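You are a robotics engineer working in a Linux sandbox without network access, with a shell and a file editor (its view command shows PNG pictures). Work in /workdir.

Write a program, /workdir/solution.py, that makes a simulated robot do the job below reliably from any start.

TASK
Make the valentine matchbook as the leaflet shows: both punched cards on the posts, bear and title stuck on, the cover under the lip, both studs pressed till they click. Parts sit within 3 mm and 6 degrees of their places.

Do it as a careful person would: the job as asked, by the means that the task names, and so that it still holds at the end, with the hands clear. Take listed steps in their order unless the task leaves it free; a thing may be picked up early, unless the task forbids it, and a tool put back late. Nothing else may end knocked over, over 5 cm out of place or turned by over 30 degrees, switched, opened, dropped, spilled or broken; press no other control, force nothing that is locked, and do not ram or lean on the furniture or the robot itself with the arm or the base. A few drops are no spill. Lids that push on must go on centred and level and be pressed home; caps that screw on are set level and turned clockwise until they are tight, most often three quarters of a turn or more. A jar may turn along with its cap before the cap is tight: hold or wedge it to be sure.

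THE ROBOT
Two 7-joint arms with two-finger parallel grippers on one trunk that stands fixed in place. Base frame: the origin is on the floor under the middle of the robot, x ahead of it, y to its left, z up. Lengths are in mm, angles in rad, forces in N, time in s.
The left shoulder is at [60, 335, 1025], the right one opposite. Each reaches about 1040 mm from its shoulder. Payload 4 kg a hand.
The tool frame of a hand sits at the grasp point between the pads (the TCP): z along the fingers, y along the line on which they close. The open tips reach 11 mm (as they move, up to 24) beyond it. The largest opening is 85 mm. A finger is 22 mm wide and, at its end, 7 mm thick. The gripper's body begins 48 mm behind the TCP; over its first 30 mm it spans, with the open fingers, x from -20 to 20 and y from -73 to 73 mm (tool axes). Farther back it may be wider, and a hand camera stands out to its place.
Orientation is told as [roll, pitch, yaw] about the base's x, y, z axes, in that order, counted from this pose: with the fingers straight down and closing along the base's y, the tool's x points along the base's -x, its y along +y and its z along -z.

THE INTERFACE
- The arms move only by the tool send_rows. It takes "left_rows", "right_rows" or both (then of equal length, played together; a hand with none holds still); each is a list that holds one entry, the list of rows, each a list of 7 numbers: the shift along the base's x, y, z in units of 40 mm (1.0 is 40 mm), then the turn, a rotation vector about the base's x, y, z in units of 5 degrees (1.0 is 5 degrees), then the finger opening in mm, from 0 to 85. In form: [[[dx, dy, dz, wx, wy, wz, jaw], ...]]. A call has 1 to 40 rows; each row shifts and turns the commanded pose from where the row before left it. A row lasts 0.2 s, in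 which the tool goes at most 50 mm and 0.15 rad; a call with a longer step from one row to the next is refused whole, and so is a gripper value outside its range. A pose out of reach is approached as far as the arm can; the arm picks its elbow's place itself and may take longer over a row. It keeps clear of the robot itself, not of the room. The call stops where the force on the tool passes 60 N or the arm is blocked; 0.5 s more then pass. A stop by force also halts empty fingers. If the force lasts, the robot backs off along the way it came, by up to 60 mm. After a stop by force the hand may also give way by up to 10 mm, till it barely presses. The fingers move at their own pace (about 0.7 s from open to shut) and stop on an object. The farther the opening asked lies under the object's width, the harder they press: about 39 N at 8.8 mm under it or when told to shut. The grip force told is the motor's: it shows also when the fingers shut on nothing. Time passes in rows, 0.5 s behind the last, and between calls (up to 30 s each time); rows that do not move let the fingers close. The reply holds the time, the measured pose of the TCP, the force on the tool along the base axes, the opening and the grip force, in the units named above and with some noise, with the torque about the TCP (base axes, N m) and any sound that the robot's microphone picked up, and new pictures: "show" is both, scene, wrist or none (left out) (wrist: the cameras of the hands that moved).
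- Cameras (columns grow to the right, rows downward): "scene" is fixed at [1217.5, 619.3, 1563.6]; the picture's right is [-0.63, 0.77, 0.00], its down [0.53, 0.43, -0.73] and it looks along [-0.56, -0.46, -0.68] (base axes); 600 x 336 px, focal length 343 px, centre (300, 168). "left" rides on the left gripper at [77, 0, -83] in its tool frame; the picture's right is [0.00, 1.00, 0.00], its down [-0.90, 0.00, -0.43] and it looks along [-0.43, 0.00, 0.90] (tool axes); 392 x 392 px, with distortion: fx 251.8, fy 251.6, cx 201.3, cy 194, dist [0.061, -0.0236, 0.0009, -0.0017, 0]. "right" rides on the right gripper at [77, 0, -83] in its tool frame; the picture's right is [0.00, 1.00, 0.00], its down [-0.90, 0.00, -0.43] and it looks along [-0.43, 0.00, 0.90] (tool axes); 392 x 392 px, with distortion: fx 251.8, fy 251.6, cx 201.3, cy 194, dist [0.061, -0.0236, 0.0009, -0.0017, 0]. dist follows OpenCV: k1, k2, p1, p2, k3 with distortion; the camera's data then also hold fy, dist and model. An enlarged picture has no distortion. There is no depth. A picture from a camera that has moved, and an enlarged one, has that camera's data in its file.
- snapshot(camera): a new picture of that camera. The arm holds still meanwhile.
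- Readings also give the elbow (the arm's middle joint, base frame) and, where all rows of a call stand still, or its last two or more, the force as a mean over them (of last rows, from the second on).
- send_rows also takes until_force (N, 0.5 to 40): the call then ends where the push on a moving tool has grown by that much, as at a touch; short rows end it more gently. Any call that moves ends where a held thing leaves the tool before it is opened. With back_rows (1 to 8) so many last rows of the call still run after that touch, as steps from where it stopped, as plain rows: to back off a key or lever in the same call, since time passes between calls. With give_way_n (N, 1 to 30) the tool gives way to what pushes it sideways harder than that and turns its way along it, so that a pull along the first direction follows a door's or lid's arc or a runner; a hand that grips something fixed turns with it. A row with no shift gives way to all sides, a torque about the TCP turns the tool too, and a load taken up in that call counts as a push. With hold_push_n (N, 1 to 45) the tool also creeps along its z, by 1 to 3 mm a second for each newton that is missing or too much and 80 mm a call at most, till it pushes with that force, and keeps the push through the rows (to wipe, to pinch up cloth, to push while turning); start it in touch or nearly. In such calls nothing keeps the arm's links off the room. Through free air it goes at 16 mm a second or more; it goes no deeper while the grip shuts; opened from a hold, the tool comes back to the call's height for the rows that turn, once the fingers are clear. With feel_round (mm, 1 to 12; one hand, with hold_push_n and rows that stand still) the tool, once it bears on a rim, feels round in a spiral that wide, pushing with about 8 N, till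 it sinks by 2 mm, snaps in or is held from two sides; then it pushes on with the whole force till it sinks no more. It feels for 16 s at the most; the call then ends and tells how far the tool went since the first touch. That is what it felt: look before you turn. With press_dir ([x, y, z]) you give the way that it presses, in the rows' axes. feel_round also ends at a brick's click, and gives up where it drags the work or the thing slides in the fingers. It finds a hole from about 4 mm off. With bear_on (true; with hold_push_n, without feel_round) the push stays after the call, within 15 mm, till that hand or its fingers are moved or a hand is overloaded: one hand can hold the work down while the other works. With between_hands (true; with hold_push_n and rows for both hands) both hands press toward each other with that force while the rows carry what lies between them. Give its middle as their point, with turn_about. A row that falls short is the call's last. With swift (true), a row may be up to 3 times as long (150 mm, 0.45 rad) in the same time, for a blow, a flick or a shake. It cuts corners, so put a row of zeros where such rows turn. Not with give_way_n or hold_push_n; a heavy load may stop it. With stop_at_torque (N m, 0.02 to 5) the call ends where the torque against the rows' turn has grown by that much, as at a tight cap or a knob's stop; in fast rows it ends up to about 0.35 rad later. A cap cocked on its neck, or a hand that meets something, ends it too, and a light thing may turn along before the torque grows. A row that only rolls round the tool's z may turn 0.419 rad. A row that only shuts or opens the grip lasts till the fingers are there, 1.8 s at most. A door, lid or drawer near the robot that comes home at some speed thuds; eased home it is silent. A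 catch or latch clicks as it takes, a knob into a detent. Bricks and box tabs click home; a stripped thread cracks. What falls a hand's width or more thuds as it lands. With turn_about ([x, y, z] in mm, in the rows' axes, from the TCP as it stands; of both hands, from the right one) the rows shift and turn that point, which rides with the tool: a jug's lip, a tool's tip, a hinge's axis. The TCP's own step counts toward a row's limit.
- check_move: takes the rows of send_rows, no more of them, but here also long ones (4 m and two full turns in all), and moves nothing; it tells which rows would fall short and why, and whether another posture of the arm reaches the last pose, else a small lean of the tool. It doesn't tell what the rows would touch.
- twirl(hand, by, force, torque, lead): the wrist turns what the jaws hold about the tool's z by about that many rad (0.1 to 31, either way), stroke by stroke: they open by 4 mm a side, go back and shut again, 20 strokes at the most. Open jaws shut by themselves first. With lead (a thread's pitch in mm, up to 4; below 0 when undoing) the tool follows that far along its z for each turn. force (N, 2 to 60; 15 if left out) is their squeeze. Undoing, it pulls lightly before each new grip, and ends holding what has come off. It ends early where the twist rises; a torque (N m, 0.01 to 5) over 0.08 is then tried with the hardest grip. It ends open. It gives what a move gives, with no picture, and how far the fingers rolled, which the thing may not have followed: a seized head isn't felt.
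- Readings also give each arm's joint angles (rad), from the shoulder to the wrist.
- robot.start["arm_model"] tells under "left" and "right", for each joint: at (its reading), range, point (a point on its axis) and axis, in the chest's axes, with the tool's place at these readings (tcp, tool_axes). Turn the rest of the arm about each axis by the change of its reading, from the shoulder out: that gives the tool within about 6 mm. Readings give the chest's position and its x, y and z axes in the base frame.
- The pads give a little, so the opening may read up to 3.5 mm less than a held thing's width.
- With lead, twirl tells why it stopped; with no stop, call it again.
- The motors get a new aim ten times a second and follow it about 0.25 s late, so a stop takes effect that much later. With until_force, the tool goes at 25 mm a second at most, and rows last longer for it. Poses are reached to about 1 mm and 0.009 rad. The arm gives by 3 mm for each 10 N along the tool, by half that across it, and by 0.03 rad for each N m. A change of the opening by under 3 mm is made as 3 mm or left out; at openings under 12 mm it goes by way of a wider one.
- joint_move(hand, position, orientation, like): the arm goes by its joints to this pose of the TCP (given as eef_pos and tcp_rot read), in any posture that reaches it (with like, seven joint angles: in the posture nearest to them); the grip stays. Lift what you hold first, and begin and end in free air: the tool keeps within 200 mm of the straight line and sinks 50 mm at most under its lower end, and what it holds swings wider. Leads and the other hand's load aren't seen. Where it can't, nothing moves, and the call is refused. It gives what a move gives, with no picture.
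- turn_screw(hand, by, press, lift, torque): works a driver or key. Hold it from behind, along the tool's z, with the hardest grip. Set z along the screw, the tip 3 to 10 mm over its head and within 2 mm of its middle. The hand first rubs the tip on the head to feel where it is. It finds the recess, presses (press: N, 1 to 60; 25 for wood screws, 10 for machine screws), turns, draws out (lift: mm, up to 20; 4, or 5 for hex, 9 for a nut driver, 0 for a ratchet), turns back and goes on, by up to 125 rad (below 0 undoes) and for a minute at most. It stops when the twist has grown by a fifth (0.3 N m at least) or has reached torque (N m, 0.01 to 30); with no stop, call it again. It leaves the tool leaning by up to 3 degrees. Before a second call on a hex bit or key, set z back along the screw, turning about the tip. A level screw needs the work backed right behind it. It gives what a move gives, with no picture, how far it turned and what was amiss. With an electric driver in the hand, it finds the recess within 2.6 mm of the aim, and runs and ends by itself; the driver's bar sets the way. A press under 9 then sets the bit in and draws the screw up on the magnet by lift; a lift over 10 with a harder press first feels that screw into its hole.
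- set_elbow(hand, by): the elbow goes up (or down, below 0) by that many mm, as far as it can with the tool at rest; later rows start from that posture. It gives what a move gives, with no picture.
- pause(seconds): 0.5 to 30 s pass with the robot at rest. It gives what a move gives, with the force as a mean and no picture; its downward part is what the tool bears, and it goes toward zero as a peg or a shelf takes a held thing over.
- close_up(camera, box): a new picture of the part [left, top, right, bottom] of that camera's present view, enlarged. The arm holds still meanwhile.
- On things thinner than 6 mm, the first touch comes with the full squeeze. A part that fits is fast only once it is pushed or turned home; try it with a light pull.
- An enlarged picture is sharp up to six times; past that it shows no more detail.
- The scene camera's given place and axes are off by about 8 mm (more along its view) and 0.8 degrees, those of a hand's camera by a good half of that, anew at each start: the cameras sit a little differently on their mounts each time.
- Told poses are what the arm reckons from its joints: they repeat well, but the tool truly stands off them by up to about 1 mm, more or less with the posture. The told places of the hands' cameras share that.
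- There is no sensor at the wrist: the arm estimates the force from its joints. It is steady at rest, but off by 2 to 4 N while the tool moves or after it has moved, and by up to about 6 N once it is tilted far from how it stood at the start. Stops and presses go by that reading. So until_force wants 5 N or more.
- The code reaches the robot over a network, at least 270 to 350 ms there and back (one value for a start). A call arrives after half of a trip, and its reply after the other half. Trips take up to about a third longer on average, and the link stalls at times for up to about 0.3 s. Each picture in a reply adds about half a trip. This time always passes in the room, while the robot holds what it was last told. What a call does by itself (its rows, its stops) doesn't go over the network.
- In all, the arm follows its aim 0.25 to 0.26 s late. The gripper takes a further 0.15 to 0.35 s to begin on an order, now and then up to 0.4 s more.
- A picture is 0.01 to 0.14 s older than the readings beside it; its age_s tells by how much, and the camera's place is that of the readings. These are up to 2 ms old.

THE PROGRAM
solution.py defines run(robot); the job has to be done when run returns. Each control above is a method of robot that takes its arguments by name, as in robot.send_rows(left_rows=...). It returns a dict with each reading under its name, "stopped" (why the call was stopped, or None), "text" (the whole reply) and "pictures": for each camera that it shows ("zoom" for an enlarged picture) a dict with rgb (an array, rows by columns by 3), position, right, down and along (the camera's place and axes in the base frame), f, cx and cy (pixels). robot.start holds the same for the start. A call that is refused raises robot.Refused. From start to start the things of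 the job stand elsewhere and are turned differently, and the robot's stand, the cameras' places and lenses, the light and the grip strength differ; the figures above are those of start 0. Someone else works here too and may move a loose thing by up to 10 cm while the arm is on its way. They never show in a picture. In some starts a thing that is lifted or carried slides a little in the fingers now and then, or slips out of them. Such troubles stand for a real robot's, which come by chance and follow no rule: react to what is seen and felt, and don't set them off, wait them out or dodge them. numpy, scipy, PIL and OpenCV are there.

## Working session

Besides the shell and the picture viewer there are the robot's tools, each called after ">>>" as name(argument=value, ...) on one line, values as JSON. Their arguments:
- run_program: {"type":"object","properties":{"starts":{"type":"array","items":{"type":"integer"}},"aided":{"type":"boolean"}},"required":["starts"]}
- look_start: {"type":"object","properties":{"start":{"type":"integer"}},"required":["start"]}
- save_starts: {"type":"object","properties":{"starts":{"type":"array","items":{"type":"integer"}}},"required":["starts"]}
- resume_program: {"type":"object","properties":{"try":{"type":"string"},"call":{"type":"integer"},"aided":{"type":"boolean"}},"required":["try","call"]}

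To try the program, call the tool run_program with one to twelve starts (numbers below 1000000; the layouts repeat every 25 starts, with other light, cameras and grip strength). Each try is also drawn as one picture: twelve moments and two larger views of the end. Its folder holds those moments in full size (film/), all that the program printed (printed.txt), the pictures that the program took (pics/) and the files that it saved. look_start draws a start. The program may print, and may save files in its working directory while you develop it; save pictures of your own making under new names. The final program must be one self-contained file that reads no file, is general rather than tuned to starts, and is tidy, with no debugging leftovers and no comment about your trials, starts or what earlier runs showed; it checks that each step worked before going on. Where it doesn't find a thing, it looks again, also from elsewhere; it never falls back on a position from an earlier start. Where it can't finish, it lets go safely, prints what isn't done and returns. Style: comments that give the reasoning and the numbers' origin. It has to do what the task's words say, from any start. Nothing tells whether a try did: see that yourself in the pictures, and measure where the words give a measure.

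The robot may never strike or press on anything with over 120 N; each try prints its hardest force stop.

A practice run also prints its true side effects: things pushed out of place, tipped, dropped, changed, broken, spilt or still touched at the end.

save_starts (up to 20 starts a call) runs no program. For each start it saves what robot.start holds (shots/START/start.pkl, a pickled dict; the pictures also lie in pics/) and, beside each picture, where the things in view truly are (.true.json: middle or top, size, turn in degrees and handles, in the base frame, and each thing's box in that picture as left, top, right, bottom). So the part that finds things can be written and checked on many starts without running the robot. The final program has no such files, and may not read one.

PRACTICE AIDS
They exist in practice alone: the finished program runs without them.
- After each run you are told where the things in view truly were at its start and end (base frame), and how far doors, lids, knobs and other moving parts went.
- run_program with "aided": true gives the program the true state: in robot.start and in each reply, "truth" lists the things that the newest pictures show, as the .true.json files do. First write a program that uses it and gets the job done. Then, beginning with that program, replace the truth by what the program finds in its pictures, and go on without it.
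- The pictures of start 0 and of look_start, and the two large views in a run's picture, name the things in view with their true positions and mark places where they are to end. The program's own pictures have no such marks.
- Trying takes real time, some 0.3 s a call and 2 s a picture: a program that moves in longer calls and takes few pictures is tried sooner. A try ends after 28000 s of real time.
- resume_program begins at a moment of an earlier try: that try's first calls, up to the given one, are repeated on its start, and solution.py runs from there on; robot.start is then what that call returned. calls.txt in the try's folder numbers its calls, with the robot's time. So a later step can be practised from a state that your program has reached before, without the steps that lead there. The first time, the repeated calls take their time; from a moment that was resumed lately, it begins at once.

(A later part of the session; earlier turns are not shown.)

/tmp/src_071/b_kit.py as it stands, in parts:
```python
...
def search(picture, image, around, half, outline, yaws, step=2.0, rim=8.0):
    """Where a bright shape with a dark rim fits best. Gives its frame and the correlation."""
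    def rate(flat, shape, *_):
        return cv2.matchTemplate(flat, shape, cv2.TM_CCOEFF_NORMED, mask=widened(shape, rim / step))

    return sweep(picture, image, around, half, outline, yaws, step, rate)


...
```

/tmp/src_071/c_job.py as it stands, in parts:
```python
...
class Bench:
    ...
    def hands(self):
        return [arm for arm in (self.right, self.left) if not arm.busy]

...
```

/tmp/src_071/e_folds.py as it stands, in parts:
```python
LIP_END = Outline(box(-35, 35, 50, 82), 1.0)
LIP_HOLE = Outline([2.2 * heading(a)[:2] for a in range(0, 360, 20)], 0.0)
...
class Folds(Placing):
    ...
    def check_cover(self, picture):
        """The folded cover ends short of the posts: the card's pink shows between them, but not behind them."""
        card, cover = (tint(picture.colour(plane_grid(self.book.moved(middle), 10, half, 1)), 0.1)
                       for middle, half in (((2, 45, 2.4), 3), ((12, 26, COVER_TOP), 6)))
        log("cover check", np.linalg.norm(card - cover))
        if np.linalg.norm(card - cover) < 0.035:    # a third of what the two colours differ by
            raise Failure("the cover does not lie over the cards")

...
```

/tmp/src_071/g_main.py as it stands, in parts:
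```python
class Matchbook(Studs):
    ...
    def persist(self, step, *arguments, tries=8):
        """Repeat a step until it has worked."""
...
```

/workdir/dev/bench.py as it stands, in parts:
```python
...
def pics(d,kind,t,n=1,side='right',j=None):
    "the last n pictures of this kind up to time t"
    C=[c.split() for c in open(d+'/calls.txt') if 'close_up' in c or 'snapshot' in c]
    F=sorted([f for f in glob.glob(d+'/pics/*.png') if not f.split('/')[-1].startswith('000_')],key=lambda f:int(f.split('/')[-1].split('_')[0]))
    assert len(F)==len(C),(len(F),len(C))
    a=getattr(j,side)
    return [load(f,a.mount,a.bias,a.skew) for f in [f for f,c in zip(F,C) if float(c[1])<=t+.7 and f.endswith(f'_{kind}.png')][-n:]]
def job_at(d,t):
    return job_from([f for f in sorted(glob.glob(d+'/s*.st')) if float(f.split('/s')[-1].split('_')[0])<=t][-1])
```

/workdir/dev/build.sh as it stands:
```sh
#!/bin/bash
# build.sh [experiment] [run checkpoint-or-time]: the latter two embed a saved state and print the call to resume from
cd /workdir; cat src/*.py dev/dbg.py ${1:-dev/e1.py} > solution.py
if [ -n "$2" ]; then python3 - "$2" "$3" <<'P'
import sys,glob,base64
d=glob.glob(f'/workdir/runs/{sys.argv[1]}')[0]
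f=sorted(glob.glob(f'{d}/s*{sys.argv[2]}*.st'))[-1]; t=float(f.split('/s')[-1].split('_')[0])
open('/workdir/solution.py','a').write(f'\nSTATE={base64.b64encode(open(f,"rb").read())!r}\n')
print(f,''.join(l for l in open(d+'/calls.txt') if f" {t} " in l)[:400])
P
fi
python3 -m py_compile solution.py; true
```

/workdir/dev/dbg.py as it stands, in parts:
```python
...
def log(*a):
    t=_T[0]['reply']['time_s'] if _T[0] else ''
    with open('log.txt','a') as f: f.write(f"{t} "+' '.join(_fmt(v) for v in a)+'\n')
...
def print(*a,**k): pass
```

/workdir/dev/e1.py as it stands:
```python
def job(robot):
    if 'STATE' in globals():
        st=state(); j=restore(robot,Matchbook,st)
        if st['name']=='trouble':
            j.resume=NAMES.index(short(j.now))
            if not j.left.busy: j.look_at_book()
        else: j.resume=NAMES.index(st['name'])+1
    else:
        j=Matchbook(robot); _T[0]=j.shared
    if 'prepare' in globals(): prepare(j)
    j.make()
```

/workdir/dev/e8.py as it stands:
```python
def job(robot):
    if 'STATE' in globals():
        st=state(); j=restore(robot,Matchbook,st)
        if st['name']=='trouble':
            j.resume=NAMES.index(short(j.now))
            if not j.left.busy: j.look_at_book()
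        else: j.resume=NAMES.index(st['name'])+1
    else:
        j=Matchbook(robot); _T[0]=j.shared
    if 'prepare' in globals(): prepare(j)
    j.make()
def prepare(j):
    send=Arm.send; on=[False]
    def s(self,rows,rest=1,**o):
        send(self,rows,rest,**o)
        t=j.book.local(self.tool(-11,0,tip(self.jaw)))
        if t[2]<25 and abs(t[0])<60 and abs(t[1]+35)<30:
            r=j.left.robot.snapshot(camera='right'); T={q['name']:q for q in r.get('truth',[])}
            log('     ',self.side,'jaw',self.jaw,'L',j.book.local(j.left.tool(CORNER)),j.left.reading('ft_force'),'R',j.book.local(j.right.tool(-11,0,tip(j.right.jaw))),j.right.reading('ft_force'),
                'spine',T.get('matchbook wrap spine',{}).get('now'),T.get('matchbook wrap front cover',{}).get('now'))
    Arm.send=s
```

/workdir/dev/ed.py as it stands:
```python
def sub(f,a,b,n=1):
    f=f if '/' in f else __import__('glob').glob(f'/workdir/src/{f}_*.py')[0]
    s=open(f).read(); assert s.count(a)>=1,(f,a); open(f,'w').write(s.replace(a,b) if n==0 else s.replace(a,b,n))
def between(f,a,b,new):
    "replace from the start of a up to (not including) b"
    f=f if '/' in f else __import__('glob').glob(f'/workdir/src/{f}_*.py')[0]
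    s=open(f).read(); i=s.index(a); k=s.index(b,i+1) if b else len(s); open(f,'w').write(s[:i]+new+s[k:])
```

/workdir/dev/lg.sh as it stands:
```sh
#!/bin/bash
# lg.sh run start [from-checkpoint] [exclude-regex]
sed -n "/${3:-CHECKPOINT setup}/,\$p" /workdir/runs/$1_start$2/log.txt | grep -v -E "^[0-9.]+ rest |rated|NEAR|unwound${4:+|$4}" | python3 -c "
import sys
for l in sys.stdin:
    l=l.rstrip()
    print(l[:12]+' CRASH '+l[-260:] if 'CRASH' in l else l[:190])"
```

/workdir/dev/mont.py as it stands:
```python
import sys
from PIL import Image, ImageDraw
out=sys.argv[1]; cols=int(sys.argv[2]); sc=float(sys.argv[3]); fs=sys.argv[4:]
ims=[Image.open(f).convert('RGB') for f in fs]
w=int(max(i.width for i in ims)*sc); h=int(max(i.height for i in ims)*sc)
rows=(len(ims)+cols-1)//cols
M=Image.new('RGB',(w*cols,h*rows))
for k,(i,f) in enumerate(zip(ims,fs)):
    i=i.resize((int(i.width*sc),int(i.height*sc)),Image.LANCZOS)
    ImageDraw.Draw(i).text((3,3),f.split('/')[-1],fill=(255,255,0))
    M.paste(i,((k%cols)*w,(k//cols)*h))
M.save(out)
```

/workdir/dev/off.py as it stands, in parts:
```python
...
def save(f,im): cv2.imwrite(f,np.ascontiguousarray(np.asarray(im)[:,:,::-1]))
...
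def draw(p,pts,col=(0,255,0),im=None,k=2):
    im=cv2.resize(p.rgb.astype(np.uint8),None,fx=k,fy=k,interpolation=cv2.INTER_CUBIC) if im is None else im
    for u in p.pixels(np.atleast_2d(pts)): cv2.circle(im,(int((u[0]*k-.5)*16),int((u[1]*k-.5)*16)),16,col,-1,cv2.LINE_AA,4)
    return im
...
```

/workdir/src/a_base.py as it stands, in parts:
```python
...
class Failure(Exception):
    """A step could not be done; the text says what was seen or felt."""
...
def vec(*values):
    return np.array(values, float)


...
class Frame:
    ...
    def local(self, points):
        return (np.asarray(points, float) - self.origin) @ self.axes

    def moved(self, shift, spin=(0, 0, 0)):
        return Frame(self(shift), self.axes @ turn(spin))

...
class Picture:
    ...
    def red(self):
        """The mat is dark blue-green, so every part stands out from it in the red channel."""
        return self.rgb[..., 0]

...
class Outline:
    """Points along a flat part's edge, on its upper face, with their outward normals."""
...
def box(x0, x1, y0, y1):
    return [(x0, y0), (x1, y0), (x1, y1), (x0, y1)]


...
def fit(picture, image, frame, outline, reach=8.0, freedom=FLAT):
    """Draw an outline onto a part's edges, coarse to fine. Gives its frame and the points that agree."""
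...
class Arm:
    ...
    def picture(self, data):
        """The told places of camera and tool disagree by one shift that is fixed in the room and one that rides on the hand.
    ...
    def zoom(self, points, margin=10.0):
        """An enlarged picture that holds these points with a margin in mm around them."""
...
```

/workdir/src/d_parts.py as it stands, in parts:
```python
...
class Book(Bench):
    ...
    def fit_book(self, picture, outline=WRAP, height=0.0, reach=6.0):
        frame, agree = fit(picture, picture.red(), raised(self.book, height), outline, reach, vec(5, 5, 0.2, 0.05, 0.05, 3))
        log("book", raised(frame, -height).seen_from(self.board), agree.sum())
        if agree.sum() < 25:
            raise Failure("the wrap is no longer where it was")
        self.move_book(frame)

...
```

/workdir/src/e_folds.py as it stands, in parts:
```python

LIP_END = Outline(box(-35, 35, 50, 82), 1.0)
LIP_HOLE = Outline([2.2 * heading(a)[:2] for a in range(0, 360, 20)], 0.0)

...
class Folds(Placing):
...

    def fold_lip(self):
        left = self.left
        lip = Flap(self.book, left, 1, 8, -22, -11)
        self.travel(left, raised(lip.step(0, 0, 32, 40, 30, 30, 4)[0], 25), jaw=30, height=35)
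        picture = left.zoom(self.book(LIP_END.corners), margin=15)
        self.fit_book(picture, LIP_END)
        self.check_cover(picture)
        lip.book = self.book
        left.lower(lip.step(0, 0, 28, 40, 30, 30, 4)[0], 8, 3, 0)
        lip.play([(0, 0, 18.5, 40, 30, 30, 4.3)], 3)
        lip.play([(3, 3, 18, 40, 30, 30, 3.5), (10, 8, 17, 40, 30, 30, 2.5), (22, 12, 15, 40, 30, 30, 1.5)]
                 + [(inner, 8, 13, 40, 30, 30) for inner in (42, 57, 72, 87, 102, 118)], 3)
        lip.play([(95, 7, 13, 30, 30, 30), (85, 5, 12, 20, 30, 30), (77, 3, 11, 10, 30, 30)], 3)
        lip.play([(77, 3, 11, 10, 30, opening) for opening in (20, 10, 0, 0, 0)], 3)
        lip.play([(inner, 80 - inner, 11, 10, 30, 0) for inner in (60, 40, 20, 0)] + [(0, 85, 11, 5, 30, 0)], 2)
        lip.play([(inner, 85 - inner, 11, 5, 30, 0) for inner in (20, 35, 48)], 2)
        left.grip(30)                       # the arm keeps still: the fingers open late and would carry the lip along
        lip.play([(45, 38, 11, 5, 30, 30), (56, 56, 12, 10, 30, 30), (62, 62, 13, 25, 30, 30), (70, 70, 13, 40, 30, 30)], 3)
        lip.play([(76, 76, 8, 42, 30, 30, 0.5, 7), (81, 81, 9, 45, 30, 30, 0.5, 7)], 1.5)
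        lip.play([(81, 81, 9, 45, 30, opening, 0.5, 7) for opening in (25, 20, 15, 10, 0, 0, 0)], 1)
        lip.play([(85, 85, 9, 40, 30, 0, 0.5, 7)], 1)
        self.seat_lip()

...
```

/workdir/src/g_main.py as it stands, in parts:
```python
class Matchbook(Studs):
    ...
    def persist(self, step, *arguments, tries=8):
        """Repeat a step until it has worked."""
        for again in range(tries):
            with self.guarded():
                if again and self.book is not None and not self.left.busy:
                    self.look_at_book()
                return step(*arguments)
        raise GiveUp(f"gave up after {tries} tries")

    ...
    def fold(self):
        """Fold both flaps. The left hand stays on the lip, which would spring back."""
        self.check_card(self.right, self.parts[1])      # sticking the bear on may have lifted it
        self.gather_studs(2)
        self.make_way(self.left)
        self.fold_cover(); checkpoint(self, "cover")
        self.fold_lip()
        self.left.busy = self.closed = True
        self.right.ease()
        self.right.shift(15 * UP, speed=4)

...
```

```bash
cd /workdir; for s in 95 101; do echo "=== $s"; grep -E 'mount|felt' runs/075_start$s/log.txt | cut -c1-150; dev/lg.sh 075 $s 'CHECKPOINT bear'; done; echo ==== 105; dev/lg.sh 075 105 'CHECKPOINT bear' 'see stud|held stud|strays'
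```

```text
=== 95
35.7 mount [-0.23, -1.67, -1.25, 0.06, 0.19, 0.37] <[690.34, -30.53, 769.07] y0.12 t0.0> rms 0.13
47.9 felt <[690.34, -30.53, 769.07] y0.12 t0.0> 769.24 [-2.4, -0.2, 8.1]
49.5 mount [-0.22, -1.62, -1.41, 0.06, 0.19, 0.37] <[690.32, -30.56, 769.24] y0.12 t0.0> rms 0.13
78.0 mount [-2.91, 2.64, 4.91, -0.19, 0.33, 0.01] <[690.22, -29.32, 767.85] y-0.14 t0.0> rms 0.12
91.5 felt <[690.22, -29.32, 767.85] y-0.14 t0.0> 768.54 [2.6, 1.5, 7.4]
93.0 mount [-2.92, 2.85, 4.25, -0.19, 0.33, 0.02] <[690.07, -29.27, 768.54] y-0.14 t0.0> rms 0.12
567.0 CHECKPOINT bear
567.0    TRUE bear sticker:[690, -37, 773] y179.0 t0 | blue card:[690, -28, 770] y-180.0 t0 | pink card:[690, -27, 771] y-179.0 t0
567.0 book <[0.67, 0.38, -0.11] y0.07 t0.0> 111
567.0 card <[-0.29, 0.89, -0.08] y0.41 t0.6> [-0.54, 0.33, 0.41] 0.70
567.0 misplaced pink card <[-0.29, 0.89, -0.08] y0.41 t0.6>
579.1 strays [-75.62, -266.91, -2.0]
605.7 book <[0.65, 0.71, -0.46] y0.03 t0.1> 167
658.2 cover held [-0.33, 5.0, 4.04] [-3.6, 0.4, 13.6]
658.2    HINGE cover down spine 88.3 cover 92.9 foot 0.1 lip -0.0 | [691.0, -29.0, 768.0] y-180.0 t0
658.2 CHECKPOINT cover
662.4 book <[0.77, 3.65, -0.08] y0.19 t0.0> 62
662.4 cover check 0.09
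708.2 hole [0.0, 8.0, 0.0] 0.77 -4.40 [-21.79, 43.54, 5.31] [0.1, 4.5, 5.1]
708.2    HINGE lip down spine 90.8 cover 90.4 foot 14.9 lip 143.7 | [692.0, -29.0, 768.0] y-180.0 t0
711.6 hole [0.0, 8.0, 0.0] 0.77 -4.40 [-21.48, 43.31, 5.18] [-1.0, 7.2, 6.5]
711.6    HINGE lip down spine 91.0 cover 90.1 foot 15.0 lip 143.7 | [692.0, -29.0, 768.0] y-180.0 t0
714.6 hole [0.0, 8.0, 0.0] 0.78 -4.40 [-20.99, 42.66, 5.76] [-1.3, 8.2, 6.0]
714.6    HINGE lip down spine 91.2 cover 89.9 foot 15.1 lip 143.6 | [692.0, -29.0, 768.0] y-180.0 t0
717.9 hole [0.25, 7.75, 0.0] 0.78 -4.40 [-20.37, 41.56, 5.76] [-0.9, 8.5, 6.1]
717.9    HINGE lip down spine 91.4 cover 89.8 foot 16.8 lip 142.6 | [692.0, -29.0, 768.0] y-180.0 t0
721.0 hole [0.25, 6.75, 0.0] 0.79 -4.40 [-19.82, 40.18, 6.46] [0.4, 8.7, 5.8]
721.0    HINGE lip down spine 91.6 cover 89.6 foot 21.4 lip 140.0 | [692.0, -29.0, 768.0] y-180.0 t0
721.0 CRASH  CRASH 721.0 CRASH make:1804>fold:1768>fold_lip:1342>seat_lip:1376 Failure("the lip's holes do not come over the posts")
=== 101
41.7 mount [1.58, -0.66, 0.45, 0.15, -0.02, -0.23] <[640.53, -31.01, 769.47] y-0.29 t0.0> rms 0.14
55.2 felt <[640.53, -31.01, 769.47] y-0.29 t0.0> 768.32 [-3.1, 0.1, 7.4]
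56.6 mount [1.55, -0.97, 1.53, 0.16, -0.01, -0.24] <[640.64, -30.86, 768.33] y-0.28 t0.0> rms 0.14
84.4 mount [-6.77, 2.21, -4.21, 0.2, -0.18, -0.18] <[641.62, -30.29, 765.71] y-0.49 t0.0> rms 0.20
95.6 felt <[641.62, -30.29, 765.71] y-0.49 t0.0> 769.09 [-4.7, 2.2, 6.0]
97.0 mount [-6.83, 3.13, -7.5, 0.17, -0.17, -0.18] <[641.0, -30.08, 769.08] y-0.49 t0.0> rms 0.21
518.9 CHECKPOINT bear
518.9    TRUE bear sticker:[640, -38, 773] y179.0 t0 | blue card:[640, -28, 770] y-180.0 t0 | pink card:[640, -28, 771] y-180.0 t0
518.9 book <[0.2, -0.15, 0.01] y0.09 t0.0> 111
518.9 card <[-0.18, 0.27, 0.51] y0.33 t1.1> [1.09, 0.17, 0.33] 0.71
518.9 misplaced pink card <[-0.18, 0.27, 0.51] y0.33 t1.1>
530.6 strays
554.3 book <[0.48, -0.12, -0.29] y0.17 t0.0> 163
604.8 cover held [0.01, 5.26, 3.85] [-2.9, -2.7, 11.2]
604.8    HINGE cover down spine 86.3 cover 94.9 foot 0.1 lip 0.0 | [640.0, -30.0, 768.0] y180.0 t0
604.8 CHECKPOINT cover
618.5 book <[-0.48, 2.64, -0.48] y-0.43 t0.0> 59
618.5 cover check 0.09
666.5 CRASH  CRASH 666.5 CRASH make:1804>fold:1768>fold_lip:1342>seat_lip:1366>lip_error:1354 Failure("the lip's hole is not to be seen")
==== 105
448.9 CHECKPOINT bear
448.9    TRUE bear sticker:[639, -88, 773] y180.0 t0 | blue card:[640, -78, 770] y-180.0 t0 | pink card:[640, -78, 771] y-180.0 t0
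448.9 book <[0.04, 0.13, -0.03] y0.02 t0.0> 111
448.9 card <[-0.47, 0.12, 0.61] y0.23 t1.9> [1.9, 0.05, 0.23] 0.75
448.9 misplaced pink card <[-0.47, 0.12, 0.61] y0.23 t1.9>
487.6 book <[-0.78, 0.4, -0.5] y-0.02 t0.0> 168
539.8 cover held [0.15, 4.4, 3.87] [-3.2, -0.2, 13.7]
539.8    HINGE cover down spine 86.5 cover 94.8 foot 0.1 lip -0.0 | [640.0, -80.0, 768.0] y-180.0 t0
539.8 CHECKPOINT cover
554.4 book <[-0.47, -0.51, -0.72] y-0.34 t0.0> 79
554.4 cover check 0.09
600.9 hole [0.0, 0.75, 0.0] 0.94 0.00 [-21.38, 43.65, 5.26] [2.8, 1.0, 5.5]
600.9    HINGE lip down spine 88.4 cover 92.9 foot 87.3 lip 94.7 | [641.0, -80.0, 768.0] y-180.0 t0
605.6 CHECKPOINT folded
628.7    TRUE red press stud:[658, -62, 789] y-27.0 t0
628.7 socket [18.3, 44.2, 6.6] 0.15
628.7 lip check 0.30
634.1 over socket [-0.6, 0.06, 2.52]
641.4 entered [0.0, 0.17, -1.86] [-2.2, 1.2, 6.8]
648.9    REPLY right heard: snap q [-10.0, 67.0, -45.0, 69.0, 6.0, 46.0, 78.0] tool [658.1, -41.8, 805.0]
648.9 pressed [0.34, 0.57, -3.04] [-2.2, 2.0, 15.4]
655.1    HINGE stud 1 spine None cover 92.9 foot 89.3 lip 93.2 | [640.0, -80.0, 768.0] y180.0 t0
662.2 CHECKPOINT stud1
681.8    TRUE red press stud:[622, -63, 792] y153.0 t2 | red press stud:[657, -37, 780] y-27.0 t0
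681.8 socket [-18.9, 44.2, 6.6] 0.14
681.8 lip check 0.30
687.0 over socket [-0.58, -0.45, 2.0]
696.2 entered [-0.27, -0.05, -4.08] [-1.7, 0.6, 6.9]
701.8    REPLY right heard: snap q [-12.0, 64.0, -45.0, 78.0, 5.0, 39.0, 77.0] tool [621.8, -42.9, 802.8]
701.8 pressed [0.71, -0.02, -5.26] [-2.8, 0.3, 14.2]
707.8 CHECKPOINT stud2
717.7 book coarse <[-4.48, -2.49, 7.3] y-0.34 t0.0> 0.88
717.7 book <[-3.02, 0.64, -0.18] y0.72 t0.0> 83
717.7    TRUE wrap foot fold:101.3 | wrap front cover:92.5 | wrap lip:76.6 | wrap spine:87.0 | wrap:[637, -81, 768] y-179.0 t0
717.7 misplaced title <[-60.71, -229.61, -5.77] y-0.71 t0.0>
722.7 locate title <[-59.92, -263.71, 3.23] y0.01 t0.0> 0.94
731.5 gripped right [0.0, 0.0, 0.0] 3.20 56.00 16.70 [-0.45, -0.59, -0.09] [-2.3, 1.6, 0.6]
736.2 book <[-3.7, 1.14, -0.09] y0.72 t0.0> 51
748.4 lowered [0.12, -0.05, 1.42] [-1.2, 1.9, 1.3]
760.6 pinned [-0.32, 2.89, 1.23] [1.3, 1.4, 5.6] [-0.9, 0.8, -2.4]
772.3 pressed [-0.33, 1.53, -1.56] [0.1, -0.6, 7.2]
785.3 stripper [-1.2, 1.4, 0.1] [0.3, -2.17, -1.42]
795.8 book coarse <[-1.7, 1.17, 7.3] y0.72 t0.0> 0.87
795.8 book <[-2.38, 1.83, -0.04] y0.17 t0.0> 88
795.8    TRUE wrap foot fold:101.3 | wrap front cover:113.9 | wrap lip:76.6 | wrap spine:65.2 | wrap:[638, -77, 768] y-180.0 t0
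795.8 misplaced title <[1.0, -0.5, 0.0] y1.50 t0.0>
795.8 CHECKPOINT title
795.8    TRUE red press stud:[620, -34, 780] y154.0 t0 | red press stud:[656, -34, 780] y-27.0 t0 | title sticker:[639, -114, 777] y-179.0 t1
795.8    HINGE end spine 65.2 cover 113.9 foot 101.3 lip 76.6 | [638.0, -77.0, 768.0] y-180.0 t0
795.8 DONE
```

```bash
cd /workdir; cat > /tmp/t2.py <<'E'
exec(open('/workdir/dev/bench.py').read())
np.set_printoptions(precision=1,suppress=True,linewidth=250)
for d in sorted(glob.glob('/workdir/runs/07[125]_start*')):
    L=open(d+'/log.txt').read().split('\n')
    M=[re.search(r'mount (\[.*?\]) <(\[.*?\]) y(\S+).*rms (\S+)',l) for l in L if ' mount ' in l]
    B=np.array(eval(M[1].group(2))); yaw=float(M[1].group(3)); T0=np.round(B/10)*10
    i=next((i for i,l in enumerate(L) if 'HINGE cover down' in l),None)
    if i is None: continue
    tr=re.search(r'\| (\[.*?\])',L[i]); 
    b0=np.array(eval(re.search(r'<(\[.*?\])',[l for l in L[:i] if ' book <' in l][-1]).group(1)))
    b1=np.array(eval(re.search(r'<(\[.*?\])',[l for l in L[i:] if ' book <' in l][0]).group(1)))
    h=next((re.search(r'hole (\[.*?\]) (\S+) (\S+)',l) for l in L[i:] if ' hole [' in l),None)
    t=np.array(eval(tr.group(1)))[:2]-T0[:2] if tr else np.full(2,np.nan)
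    print(d[-12:].ljust(13),'true',t,'R before',b0[:2],'L',b1,'L-true',b1[:2]-t,'Lseen-felt %.1f'%(eval(M[2].group(2))[2]-eval(M[3].group(2))[2]),'rms',M[3].group(4),'R s-f %.1f'%(eval(M[0].group(2))[2]-eval(M[1].group(2))[2]),'hole',h and h.group(1),h and h.group(3))
E
python3 /tmp/t2.py; cat dev/pt.py; python3 dev/pt.py 075_start101 604 667; cp /tmp/m.png /tmp/m1.png;  python3 dev/pt.py 075_start95 658 712
```

```text
/071_start75  true [1. 0.] R before [-0.8  1.4] L [1.9 0.4 0.2] L-true [0.9 0.4] Lseen-felt 0.8 rms 0.15 R s-f 0.7 hole [-0.25, -2.0, 0.0] [-22.25,
/071_start76  true [0. 0.] R before [-0.6  0.2] L [ 1.4 -0.2 -0.5] L-true [ 1.4 -0.2] Lseen-felt 0.7 rms 0.14 R s-f 0.8 hole [0.25, 0.25, 0.0] [-22.42,
/071_start77  true [1. 0.] R before [0.2 1.3] L [ 2.   3.6 -0.6] L-true [1.  3.6] Lseen-felt -2.5 rms 0.18 R s-f -0.4 hole [-0.5, -0.5, 0.0] [-22.46,
/071_start78  true [ 0. -1.] R before [-0.3  0.3] L [0.7 2.3 0.1] L-true [0.7 3.3] Lseen-felt -0.0 rms 0.13 R s-f 0.0 hole [0.25, -2.0, 0.0] [-22.9,
/071_start79  true [0. 0.] R before [0.6 0.2] L [ 0.6 -0.4 -0.3] L-true [ 0.6 -0.4] Lseen-felt 1.6 rms 0.16 R s-f 0.5 hole [-0.25, 0.25, 0.0] [-22.12,
/071_start81  true [ 0. -1.] R before [-0.5  0. ] L [ 0.2 -0.5 -0.4] L-true [0.2 0.5] Lseen-felt 0.3 rms 0.15 R s-f 0.6 hole [0.5, -0.25, 0.0] [-21.57,
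/071_start82  true [0. 0.] R before [0.8 0.1] L [ 0.5  2.3 -0.1] L-true [0.5 2.3] Lseen-felt 0.4 rms 0.11 R s-f -0.1 hole [0.5, -3.25, 0.0] [-21.55,
/071_start84  true [0. 1.] R before [-0.8  0.9] L [ 0.7  3.4 -0.2] L-true [0.7 2.4] Lseen-felt -0.6 rms 0.12 R s-f 1.0 hole [0.75, -1.5, 0.0] [-21.35,
/071_start85  true [ 0. -1.] R before [-0.1  0.3] L [ 0.2 -0.9 -0.6] L-true [0.2 0.1] Lseen-felt -0.1 rms 0.12 R s-f -0.5 hole [0.5, 1.0, 0.0] [-21.01,
/071_start86  true [0. 0.] R before [-0.9  0.3] L [ 2.1 -0.1  0. ] L-true [ 2.1 -0.1] Lseen-felt 0.9 rms 0.11 R s-f 0.1 hole [0.75, -0.25, 0.0] [-21.64,
/072_start75  true [0. 0.] R before [-0.6  2. ] L [ 0.4  1.5 -0.3] L-true [0.4 1.5] Lseen-felt -1.7 rms 0.16 R s-f 0.3 hole [0.5, -3.25, 0.0] -1.20
/072_start78  true [1. 1.] R before [0.9 1.8] L [ 2.3  1.4 -0. ] L-true [1.3 0.4] Lseen-felt 0.9 rms 0.13 R s-f -0.4 hole [0.75, 0.75, 0.0] -0.20
/072_start80  true [ 0. -1.] R before [-0.2  0.4] L [ 0.5 -1.3 -0.2] L-true [ 0.5 -0.3] Lseen-felt 0.9 rms 0.13 R s-f -0.0 hole [-0.25, 0.75, 0.0] 0.20
/072_start83  true [-1.  1.] R before [-0.1 -0. ] L [-0.9  3.9 -0.3] L-true [0.1 2.9] Lseen-felt -1.6 rms 0.13 R s-f -0.5 hole [1.0, -2.25, 0.0] -0.20
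/072_start87  true [ 0. -1.] R before [-0.1  0.4] L [-0.8 -0.5 -0.4] L-true [-0.8  0.5] Lseen-felt -0.7 rms 0.13 R s-f 0.8 hole [0.25, 1.25, 0.0] 0.30
/072_start88  true [1. 0.] R before [1.1 0.2] L [0.3 2.3 0.1] L-true [-0.7  2.3] Lseen-felt 0.7 rms 0.13 R s-f -0.4 hole [0.5, -2.25, 0.0] -0.30
/072_start89  true [0. 0.] R before [-0.4 -1. ] L [ 0.7  2.6 -0.1] L-true [0.7 2.6] Lseen-felt -2.1 rms 0.13 R s-f -1.2 hole [0.75, -2.5, 0.0] -0.60
/072_start90  true [0. 0.] R before [-0.9 -0.1] L [ 0.3  0.7 -0.7] L-true [0.3 0.7] Lseen-felt -1.9 rms 0.13 R s-f -0.5 hole [-0.25, 0.5, 0.0] 0.30
075_start100  true [-1.  0.] R before [-1.2  0.2] L [ 0.5  0.8 -0.1] L-true [1.5 0.8] Lseen-felt -0.5 rms 0.13 R s-f -0.3 hole [0.25, 0.5, 0.0] -0.10
075_start101  true [0. 0.] R before [ 0.5 -0.1] L [-0.5  2.6 -0.5] L-true [-0.5  2.6] Lseen-felt -3.4 rms 0.21 R s-f 1.1 hole None None
075_start102  true [ 0. -1.] R before [-1.3 -0.5] L [ 0.4 -0.7 -0. ] L-true [0.4 0.3] Lseen-felt 1.2 rms 0.13 R s-f 0.2 hole [0.25, -0.25, 0.0] -0.10
075_start103  true [1. 0.] R before [0.2 0.4] L [2.  2.  0.1] L-true [1. 2.] Lseen-felt 0.9 rms 0.12 R s-f -1.2 hole [-0.0, -1.75, 0.0] 0.20
075_start104  true [-1.  1.] R before [-0.9  0.5] L [-0.3  0.6 -0.3] L-true [ 0.7 -0.4] Lseen-felt 1.1 rms 0.18 R s-f -0.2 hole [-0.0, 1.0, 0.0] 0.20
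075_start105  true [0. 0.] R before [-0.8  0.4] L [-0.5 -0.5 -0.7] L-true [-0.5 -0.5] Lseen-felt -3.9 rms 0.19 R s-f 1.5 hole [0.0, 0.75, 0.0] 0.00
075_start106  true [0. 0.] R before [ 0.9 -0.6] L [-0.6 -0.7 -0.2] L-true [-0.6 -0.7] Lseen-felt 0.8 rms 0.14 R s-f -2.2 hole [0.75, -0.75, 0.0] -1.10
/075_start91  true [0. 0.] R before [0.4 1.6] L [ 0.   0.5 -0.3] L-true [0.  0.5] Lseen-felt -0.5 rms 0.11 R s-f -0.6 hole [0.5, 0.75, 0.0] -0.20
/075_start92  true [0. 0.] R before [-0.3 -0.4] L [ 0.8  0.1 -0.2] L-true [0.8 0.1] Lseen-felt 0.6 rms 0.13 R s-f 0.0 hole [-0.0, 0.25, 0.0] 0.20
/075_start93  true [-1.  1.] R before [-1.2  0.9] L [0.3 1.2 0. ] L-true [1.3 0.2] Lseen-felt 0.8 rms 0.14 R s-f -0.5 hole [0.75, -0.25, 0.0] -0.50
/075_start94  true [ 0. -1.] R before [-0.5 -0.3] L [1.4 0.3 0.1] L-true [1.4 1.4] Lseen-felt -0.4 rms 0.15 R s-f -0.1 hole [0.5, -0.75, 0.0] -0.70
/075_start95  true [1. 1.] R before [0.7 0.7] L [ 0.8  3.6 -0.1] L-true [-0.2  2.6] Lseen-felt -0.7 rms 0.12 R s-f -0.2 hole [0.0, 8.0, 0.0] -4.40
# pt.py RUNDIR t0 t1 [kinds]: montage of the pictures between two times
import sys,glob,subprocess
d=glob.glob('/workdir/runs/'+sys.argv[1])[0]; t0,t1=map(float,sys.argv[2:4]); kinds=sys.argv[4].split(',') if len(sys.argv)>4 else ['zoom','right','left','scene']
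C=[c.split() for c in open(d+'/calls.txt') if 'close_up' in c or 'snapshot' in c]
F=sorted([f for f in glob.glob(d+'/pics/*.png') if not f.split('/')[-1].startswith('000_')],key=lambda f:int(f.split('/')[-1].split('_')[0]))
S=[(f,c[1]) for f,c in zip(F[-len(C):] if len(F)>=len(C) else F,C[-len(F):]) if t0<=float(c[1])<=t1 and f.split('_')[-1][:-4] in kinds]
print([(f.split('/')[-1],t) for f,t in S])
subprocess.run(['python3','/workdir/dev/mont.py','/tmp/m.png',str(min(4,len(S))),sys.argv[5] if len(sys.argv)>5 else '0.9']+[f for f,_ in S])
[('334_scene.png', '605.1'), ('337_zoom.png', '618.8'), ('358_zoom.png', '666.8')]
[('351_scene.png', '658.5'), ('353_zoom.png', '662.8'), ('371_zoom.png', '708.6'), ('372_scene.png', '709.2'), ('374_zoom.png', '711.9')]
```

View /tmp/m1.png

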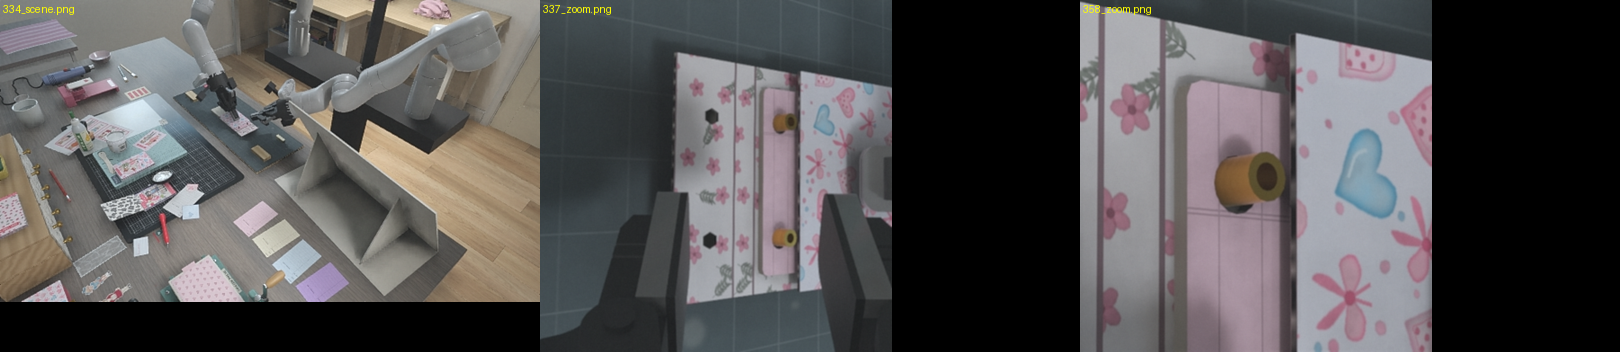

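View /tmp/m.png

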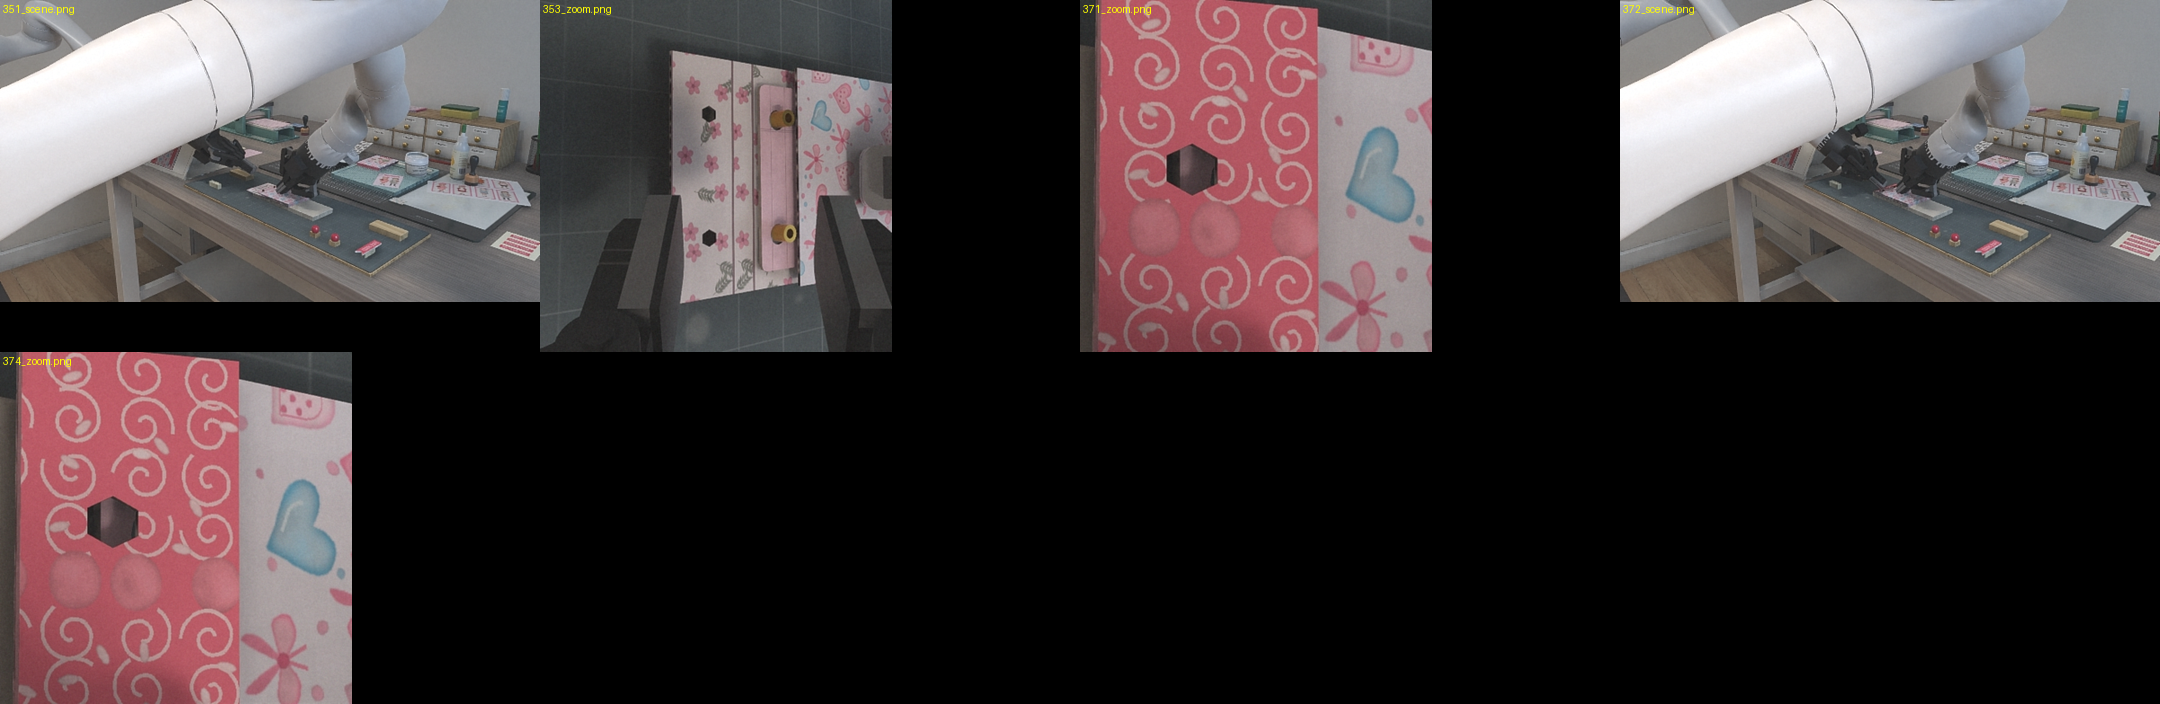

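```bash
cd /workdir; cat > /tmp/t3.py <<'E'
exec(open('/workdir/dev/bench.py').read())
np.set_printoptions(precision=1,suppress=True,linewidth=250)
def log(*a): pass
ims=[]
for d in sorted(glob.glob('/workdir/runs/07[25]_start*')):
    L=open(d+'/log.txt').read().split('\n')
    t=[float(l.split()[0]) for l in L if 'cover check' in l][0]
    j=job_at(d,t); p=pics(d,'zoom',t,1,'left',j)[0]
    b0=j.book
    f1,a1=fit(p,p.red(),b0,LIP_END,6,vec(5,5,.2,.05,.05,3))
    out=[]
    for hy in (69,):
        O=Outline([],1.0,holes=[(x,hy,2.2) for x in(-18,18)])
        fs=[search(p,-p.red(),b0.moved((x,69,0)),(6,6),LIP_HOLE,[0],.25,2.5) for x in(-18,18)]
        out+=[(b0.local(f.origin)[:2],round(s,2)) for f,s in fs]
    print(d[-12:],b0.local(f1.origin),a1.sum(),out)
    if d[-3:] in('101','t95','t92'): ims.append(draw(p,f1(LIP_END.points[a1]),(0,255,0),draw(p,f1(LIP_END.points),(255,0,0))))
save('/tmp/m.png',np.hstack(ims))
E
python3 /tmp/t3.py
```

```text
/072_start75 [ 1.8 -1.8  0.2] 61 [(array([-16.2,  64.5]), 0.94), (array([19.7, 64.8]), 0.88)]
/072_start78 [ 1.2 -0.2 -0.1] 78 [(array([-16.8,  69.3]), 0.94), (array([19. , 69.5]), 0.9)]
/072_start80 [ 0.5 -1.5 -0.3] 93 [(array([-17.5,  67.8]), 0.94), (array([18.3, 68. ]), 0.89)]
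/072_start83 [-0.9  4.1 -0.3] 59 [(array([-17.2,  71.3]), 0.93), (array([18.5, 70.5]), 0.87)]
/072_start87 [-0.9 -0.8 -0.4] 78 [(array([-18.8,  68.8]), 0.95), (array([17. , 68.7]), 0.89)]
/072_start88 [-0.8  2.4 -0. ] 61 [(array([-18.5,  69. ]), 0.94), (array([17.5, 68.7]), 0.89)]
/072_start89 [ 1.1  3.6 -0.1] 61 [(array([-16.8,  70.2]), 0.94), (array([19. , 70.2]), 0.88)]
/072_start90 [ 1.2  0.4 -0.5] 80 [(array([-16.7,  69.7]), 0.95), (array([19. , 69.7]), 0.88)]
075_start100 [ 1.7  0.5 -0.1] 77 [(array([-17. ,  69.2]), 0.94), (array([19. , 69.5]), 0.89)]
075_start101 [-0.8  2.9 -0.5] 59 [(array([-18.,  70.]), 0.94), (array([17.7, 69.7]), 0.88)]
075_start102 [ 1.3  0.1 -0.1] 83 [(array([-16.3,  68.7]), 0.94), (array([19.7, 68.5]), 0.89)]
075_start103 [ 1.4  1.8 -0. ] 66 [(array([-17. ,  68.2]), 0.94), (array([19. , 68.5]), 0.87)]
075_start104 [ 0.4 -0.4 -0.2] 73 [(array([-18. ,  69.5]), 0.94), (array([17.8, 69.5]), 0.89)]
075_start105 [ 0.2 -0.9 -0.7] 79 [(array([-17.3,  69. ]), 0.94), (array([18.5, 68.8]), 0.89)]
075_start106 [-1.6 -0.  -0.2] 77 [(array([-19.5,  69.5]), 0.94), (array([16.2, 69.5]), 0.88)]
/075_start91 [ 0.3  0.8 -0.1] 64 [(array([-17.5,  67.5]), 0.94), (array([18.2, 67.5]), 0.9)]
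/075_start92 [ 0.4  3.  -0.3] 61 [(array([-17.7,  69.5]), 0.94), (array([18. , 69.7]), 0.89)]
/075_start93 [ 1.5  0.4 -0. ] 77 [(array([-17. ,  69.7]), 0.92), (array([19. , 69.7]), 0.88)]
/075_start94 [2.  0.8 0. ] 57 [(array([-16.2,  70.2]), 0.94), (array([19.7, 70.5]), 0.89)]
/075_start95 [ 0.1  3.  -0.1] 62 [(array([-18. ,  69.8]), 0.94), (array([17.8, 69.8]), 0.89)]
```

View /tmp/m.png

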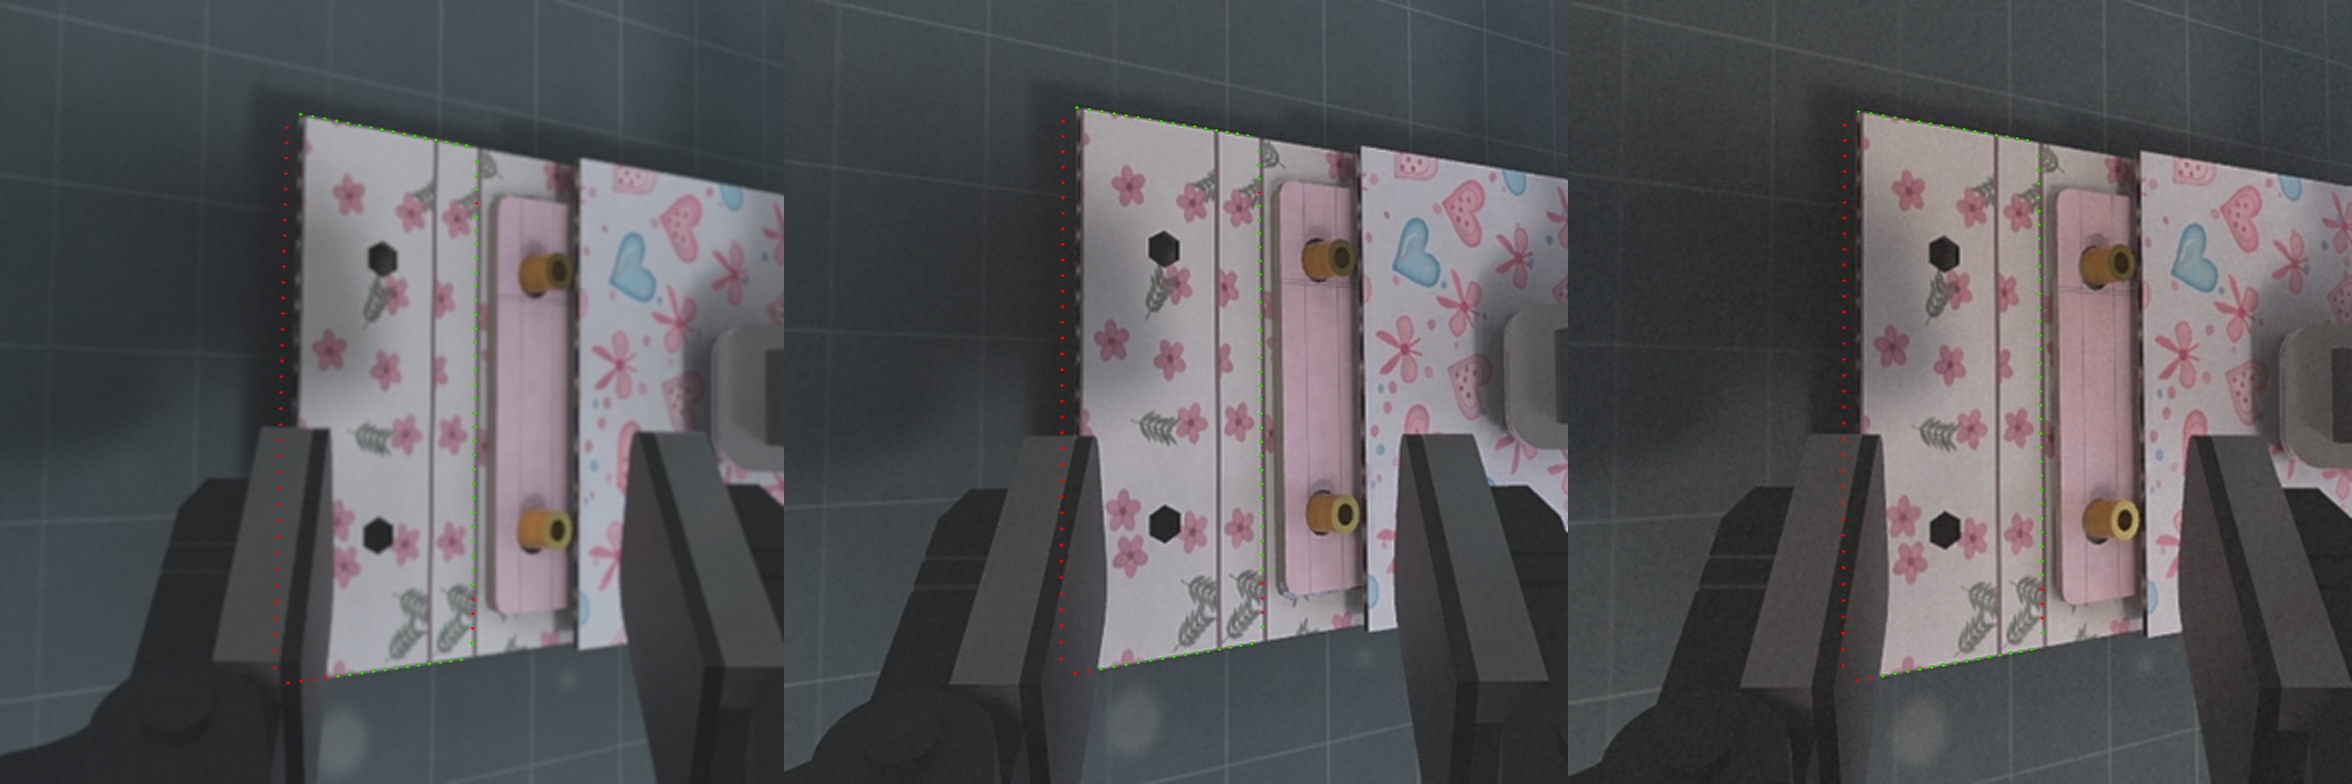

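```bash
cd /workdir; cat > /tmp/e.py <<'E'
exec(open('/workdir/dev/ed.py').read())
sub('e','''LIP_END = Outline(box(-35, 35, 50, 82), 1.0)
''','''LIP_HOLES = np.array([(-18, 69.5, 0), (18, 69.5, 0)])       # while the lip lies open
''')
sub('e','''        picture = left.zoom(self.book(LIP_END.corners), margin=15)
        self.fit_book(picture, LIP_END)
        self.check_cover(picture)
''','''        picture = left.zoom(self.book([(x, y, 0) for x in (-35, 35) for y in (50, 82)]), margin=15)
        self.find_open_lip(picture)
        self.check_cover(picture)
''')
sub('e','''    def fold_lip(self):
''','''    def find_open_lip(self, picture):
        """By its two holes, through which the dark mat shows; a finger hides part of its end."""
        holes = [search(picture, -picture.red(), self.book.moved(hole), (6, 6), LIP_HOLE, [0], 0.25, 2.5) for hole in LIP_HOLES]
        shifts = self.book.local([hole.origin for hole, _ in holes]) - LIP_HOLES
        log("open lip", shifts, *[score for _, score in holes])
        if min(score for _, score in holes) < 0.6 or np.linalg.norm(shifts[0] - shifts[1]) > 2.5:
            raise Failure("the lip does not lie open where it should")
        self.book = self.book.moved(shifts.mean(0))

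    def fold_lip(self):
''')
sub('g','''if again and self.book is not None and not self.left.busy:''','''if again and self.book is not None and len(self.hands()) == 2:''')
sub('g','''        self.fold_lip()
        self.left.busy = self.closed = True
''','''        self.right.busy = True
        self.persist(self.fold_lip, tries=3)
        self.right.busy, self.left.busy, self.closed = False, True, True
''')
E
python3 /tmp/e.py; dev/build.sh dev/e8.py 075_start105 stud2
```

```text
/workdir/runs/075_start105/s0707.8_stud2.st 339 707.8 s send_rows
```

>>> resume_program(try="runs/075_start105", call=339, aided=true)

```text
start 105: the program ran to its end; ended at 814 s after 73 calls; force stops 0; side effects: none; picture: runs/076_start105/film.png
truly, at the start (base frame, mm): blue punched card middle [675.0, 105.0, 771.0], turned 178.0 degrees; pink punched card middle [675.0, -325.0, 771.0], turned -178.0 degrees; padded bear sticker middle [580.0, 88.0, 771.0], turned 180.0 degrees; padded title sticker middle [580.0, -345.0, 771.0], turned 180.0 degrees; red press stud middle [562.0, -80.0, 766.0], turned -27.0 degrees; red press stud middle [588.0, -216.0, 766.0], turned -161.0 degrees; matchbook wrap front cover middle [640.0, -183.0, 768.0], turned to -0.0 degrees (shut 90.0, open 0.0); matchbook wrap spine middle [640.0, -136.0, 768.0], turned to -0.0 degrees (shut 90.0, open 0.0); grey project board middle [635.0, -110.0, 760.0], turned -90.0 degrees; matchbook wrap middle [640.0, -80.0, 768.0], turned 180.0 degrees; matchbook leaflet middle [636.0, 398.0, 883.0], turned -97.0 degrees; matchbook wrap foot fold middle [640.0, -24.0, 768.0], turned to 0.0 degrees (shut 90.0, open 0.0); matchbook wrap lip middle [640.0, -9.0, 768.0], turned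 to 0.0 degrees (shut 90.0, open 0.0); floral card scrap middle [836.0, -254.0, 756.0], turned -92.0 degrees
truly, at the end (base frame, mm): blue punched card middle [637.0, -78.0, 770.0], turned -179.0 degrees; padded bear sticker middle [636.0, -88.0, 773.0], turned -179.0 degrees; padded title sticker middle [637.0, -116.0, 777.0], turned -179.0 degrees; red press stud middle [655.0, -37.0, 780.0], turned -26.0 degrees; matchbook leaflet middle [636.0, 398.0, 883.0], turned -97.0 degrees
truly, parts that move: matchbook wrap front cover turns from 90 (shut) to 0 (open) degrees: -0 at the start, -0.1 to 107.6 on the way, 104.9 at the end; matchbook wrap spine turns from 90 (shut) to 0 (open) degrees: -0 at the start, -2.3 to 118.6 on the way, 74.4 at the end; matchbook wrap foot fold turns from 90 (shut) to 0 (open) degrees: 0 at the start, -0.3 to 113.8 on the way, 101.3 at the end; matchbook wrap lip turns from 90 (shut) to 0 (open) degrees: 0 at the start, 0 to 94.7 on the way, 76.6 at the end
```

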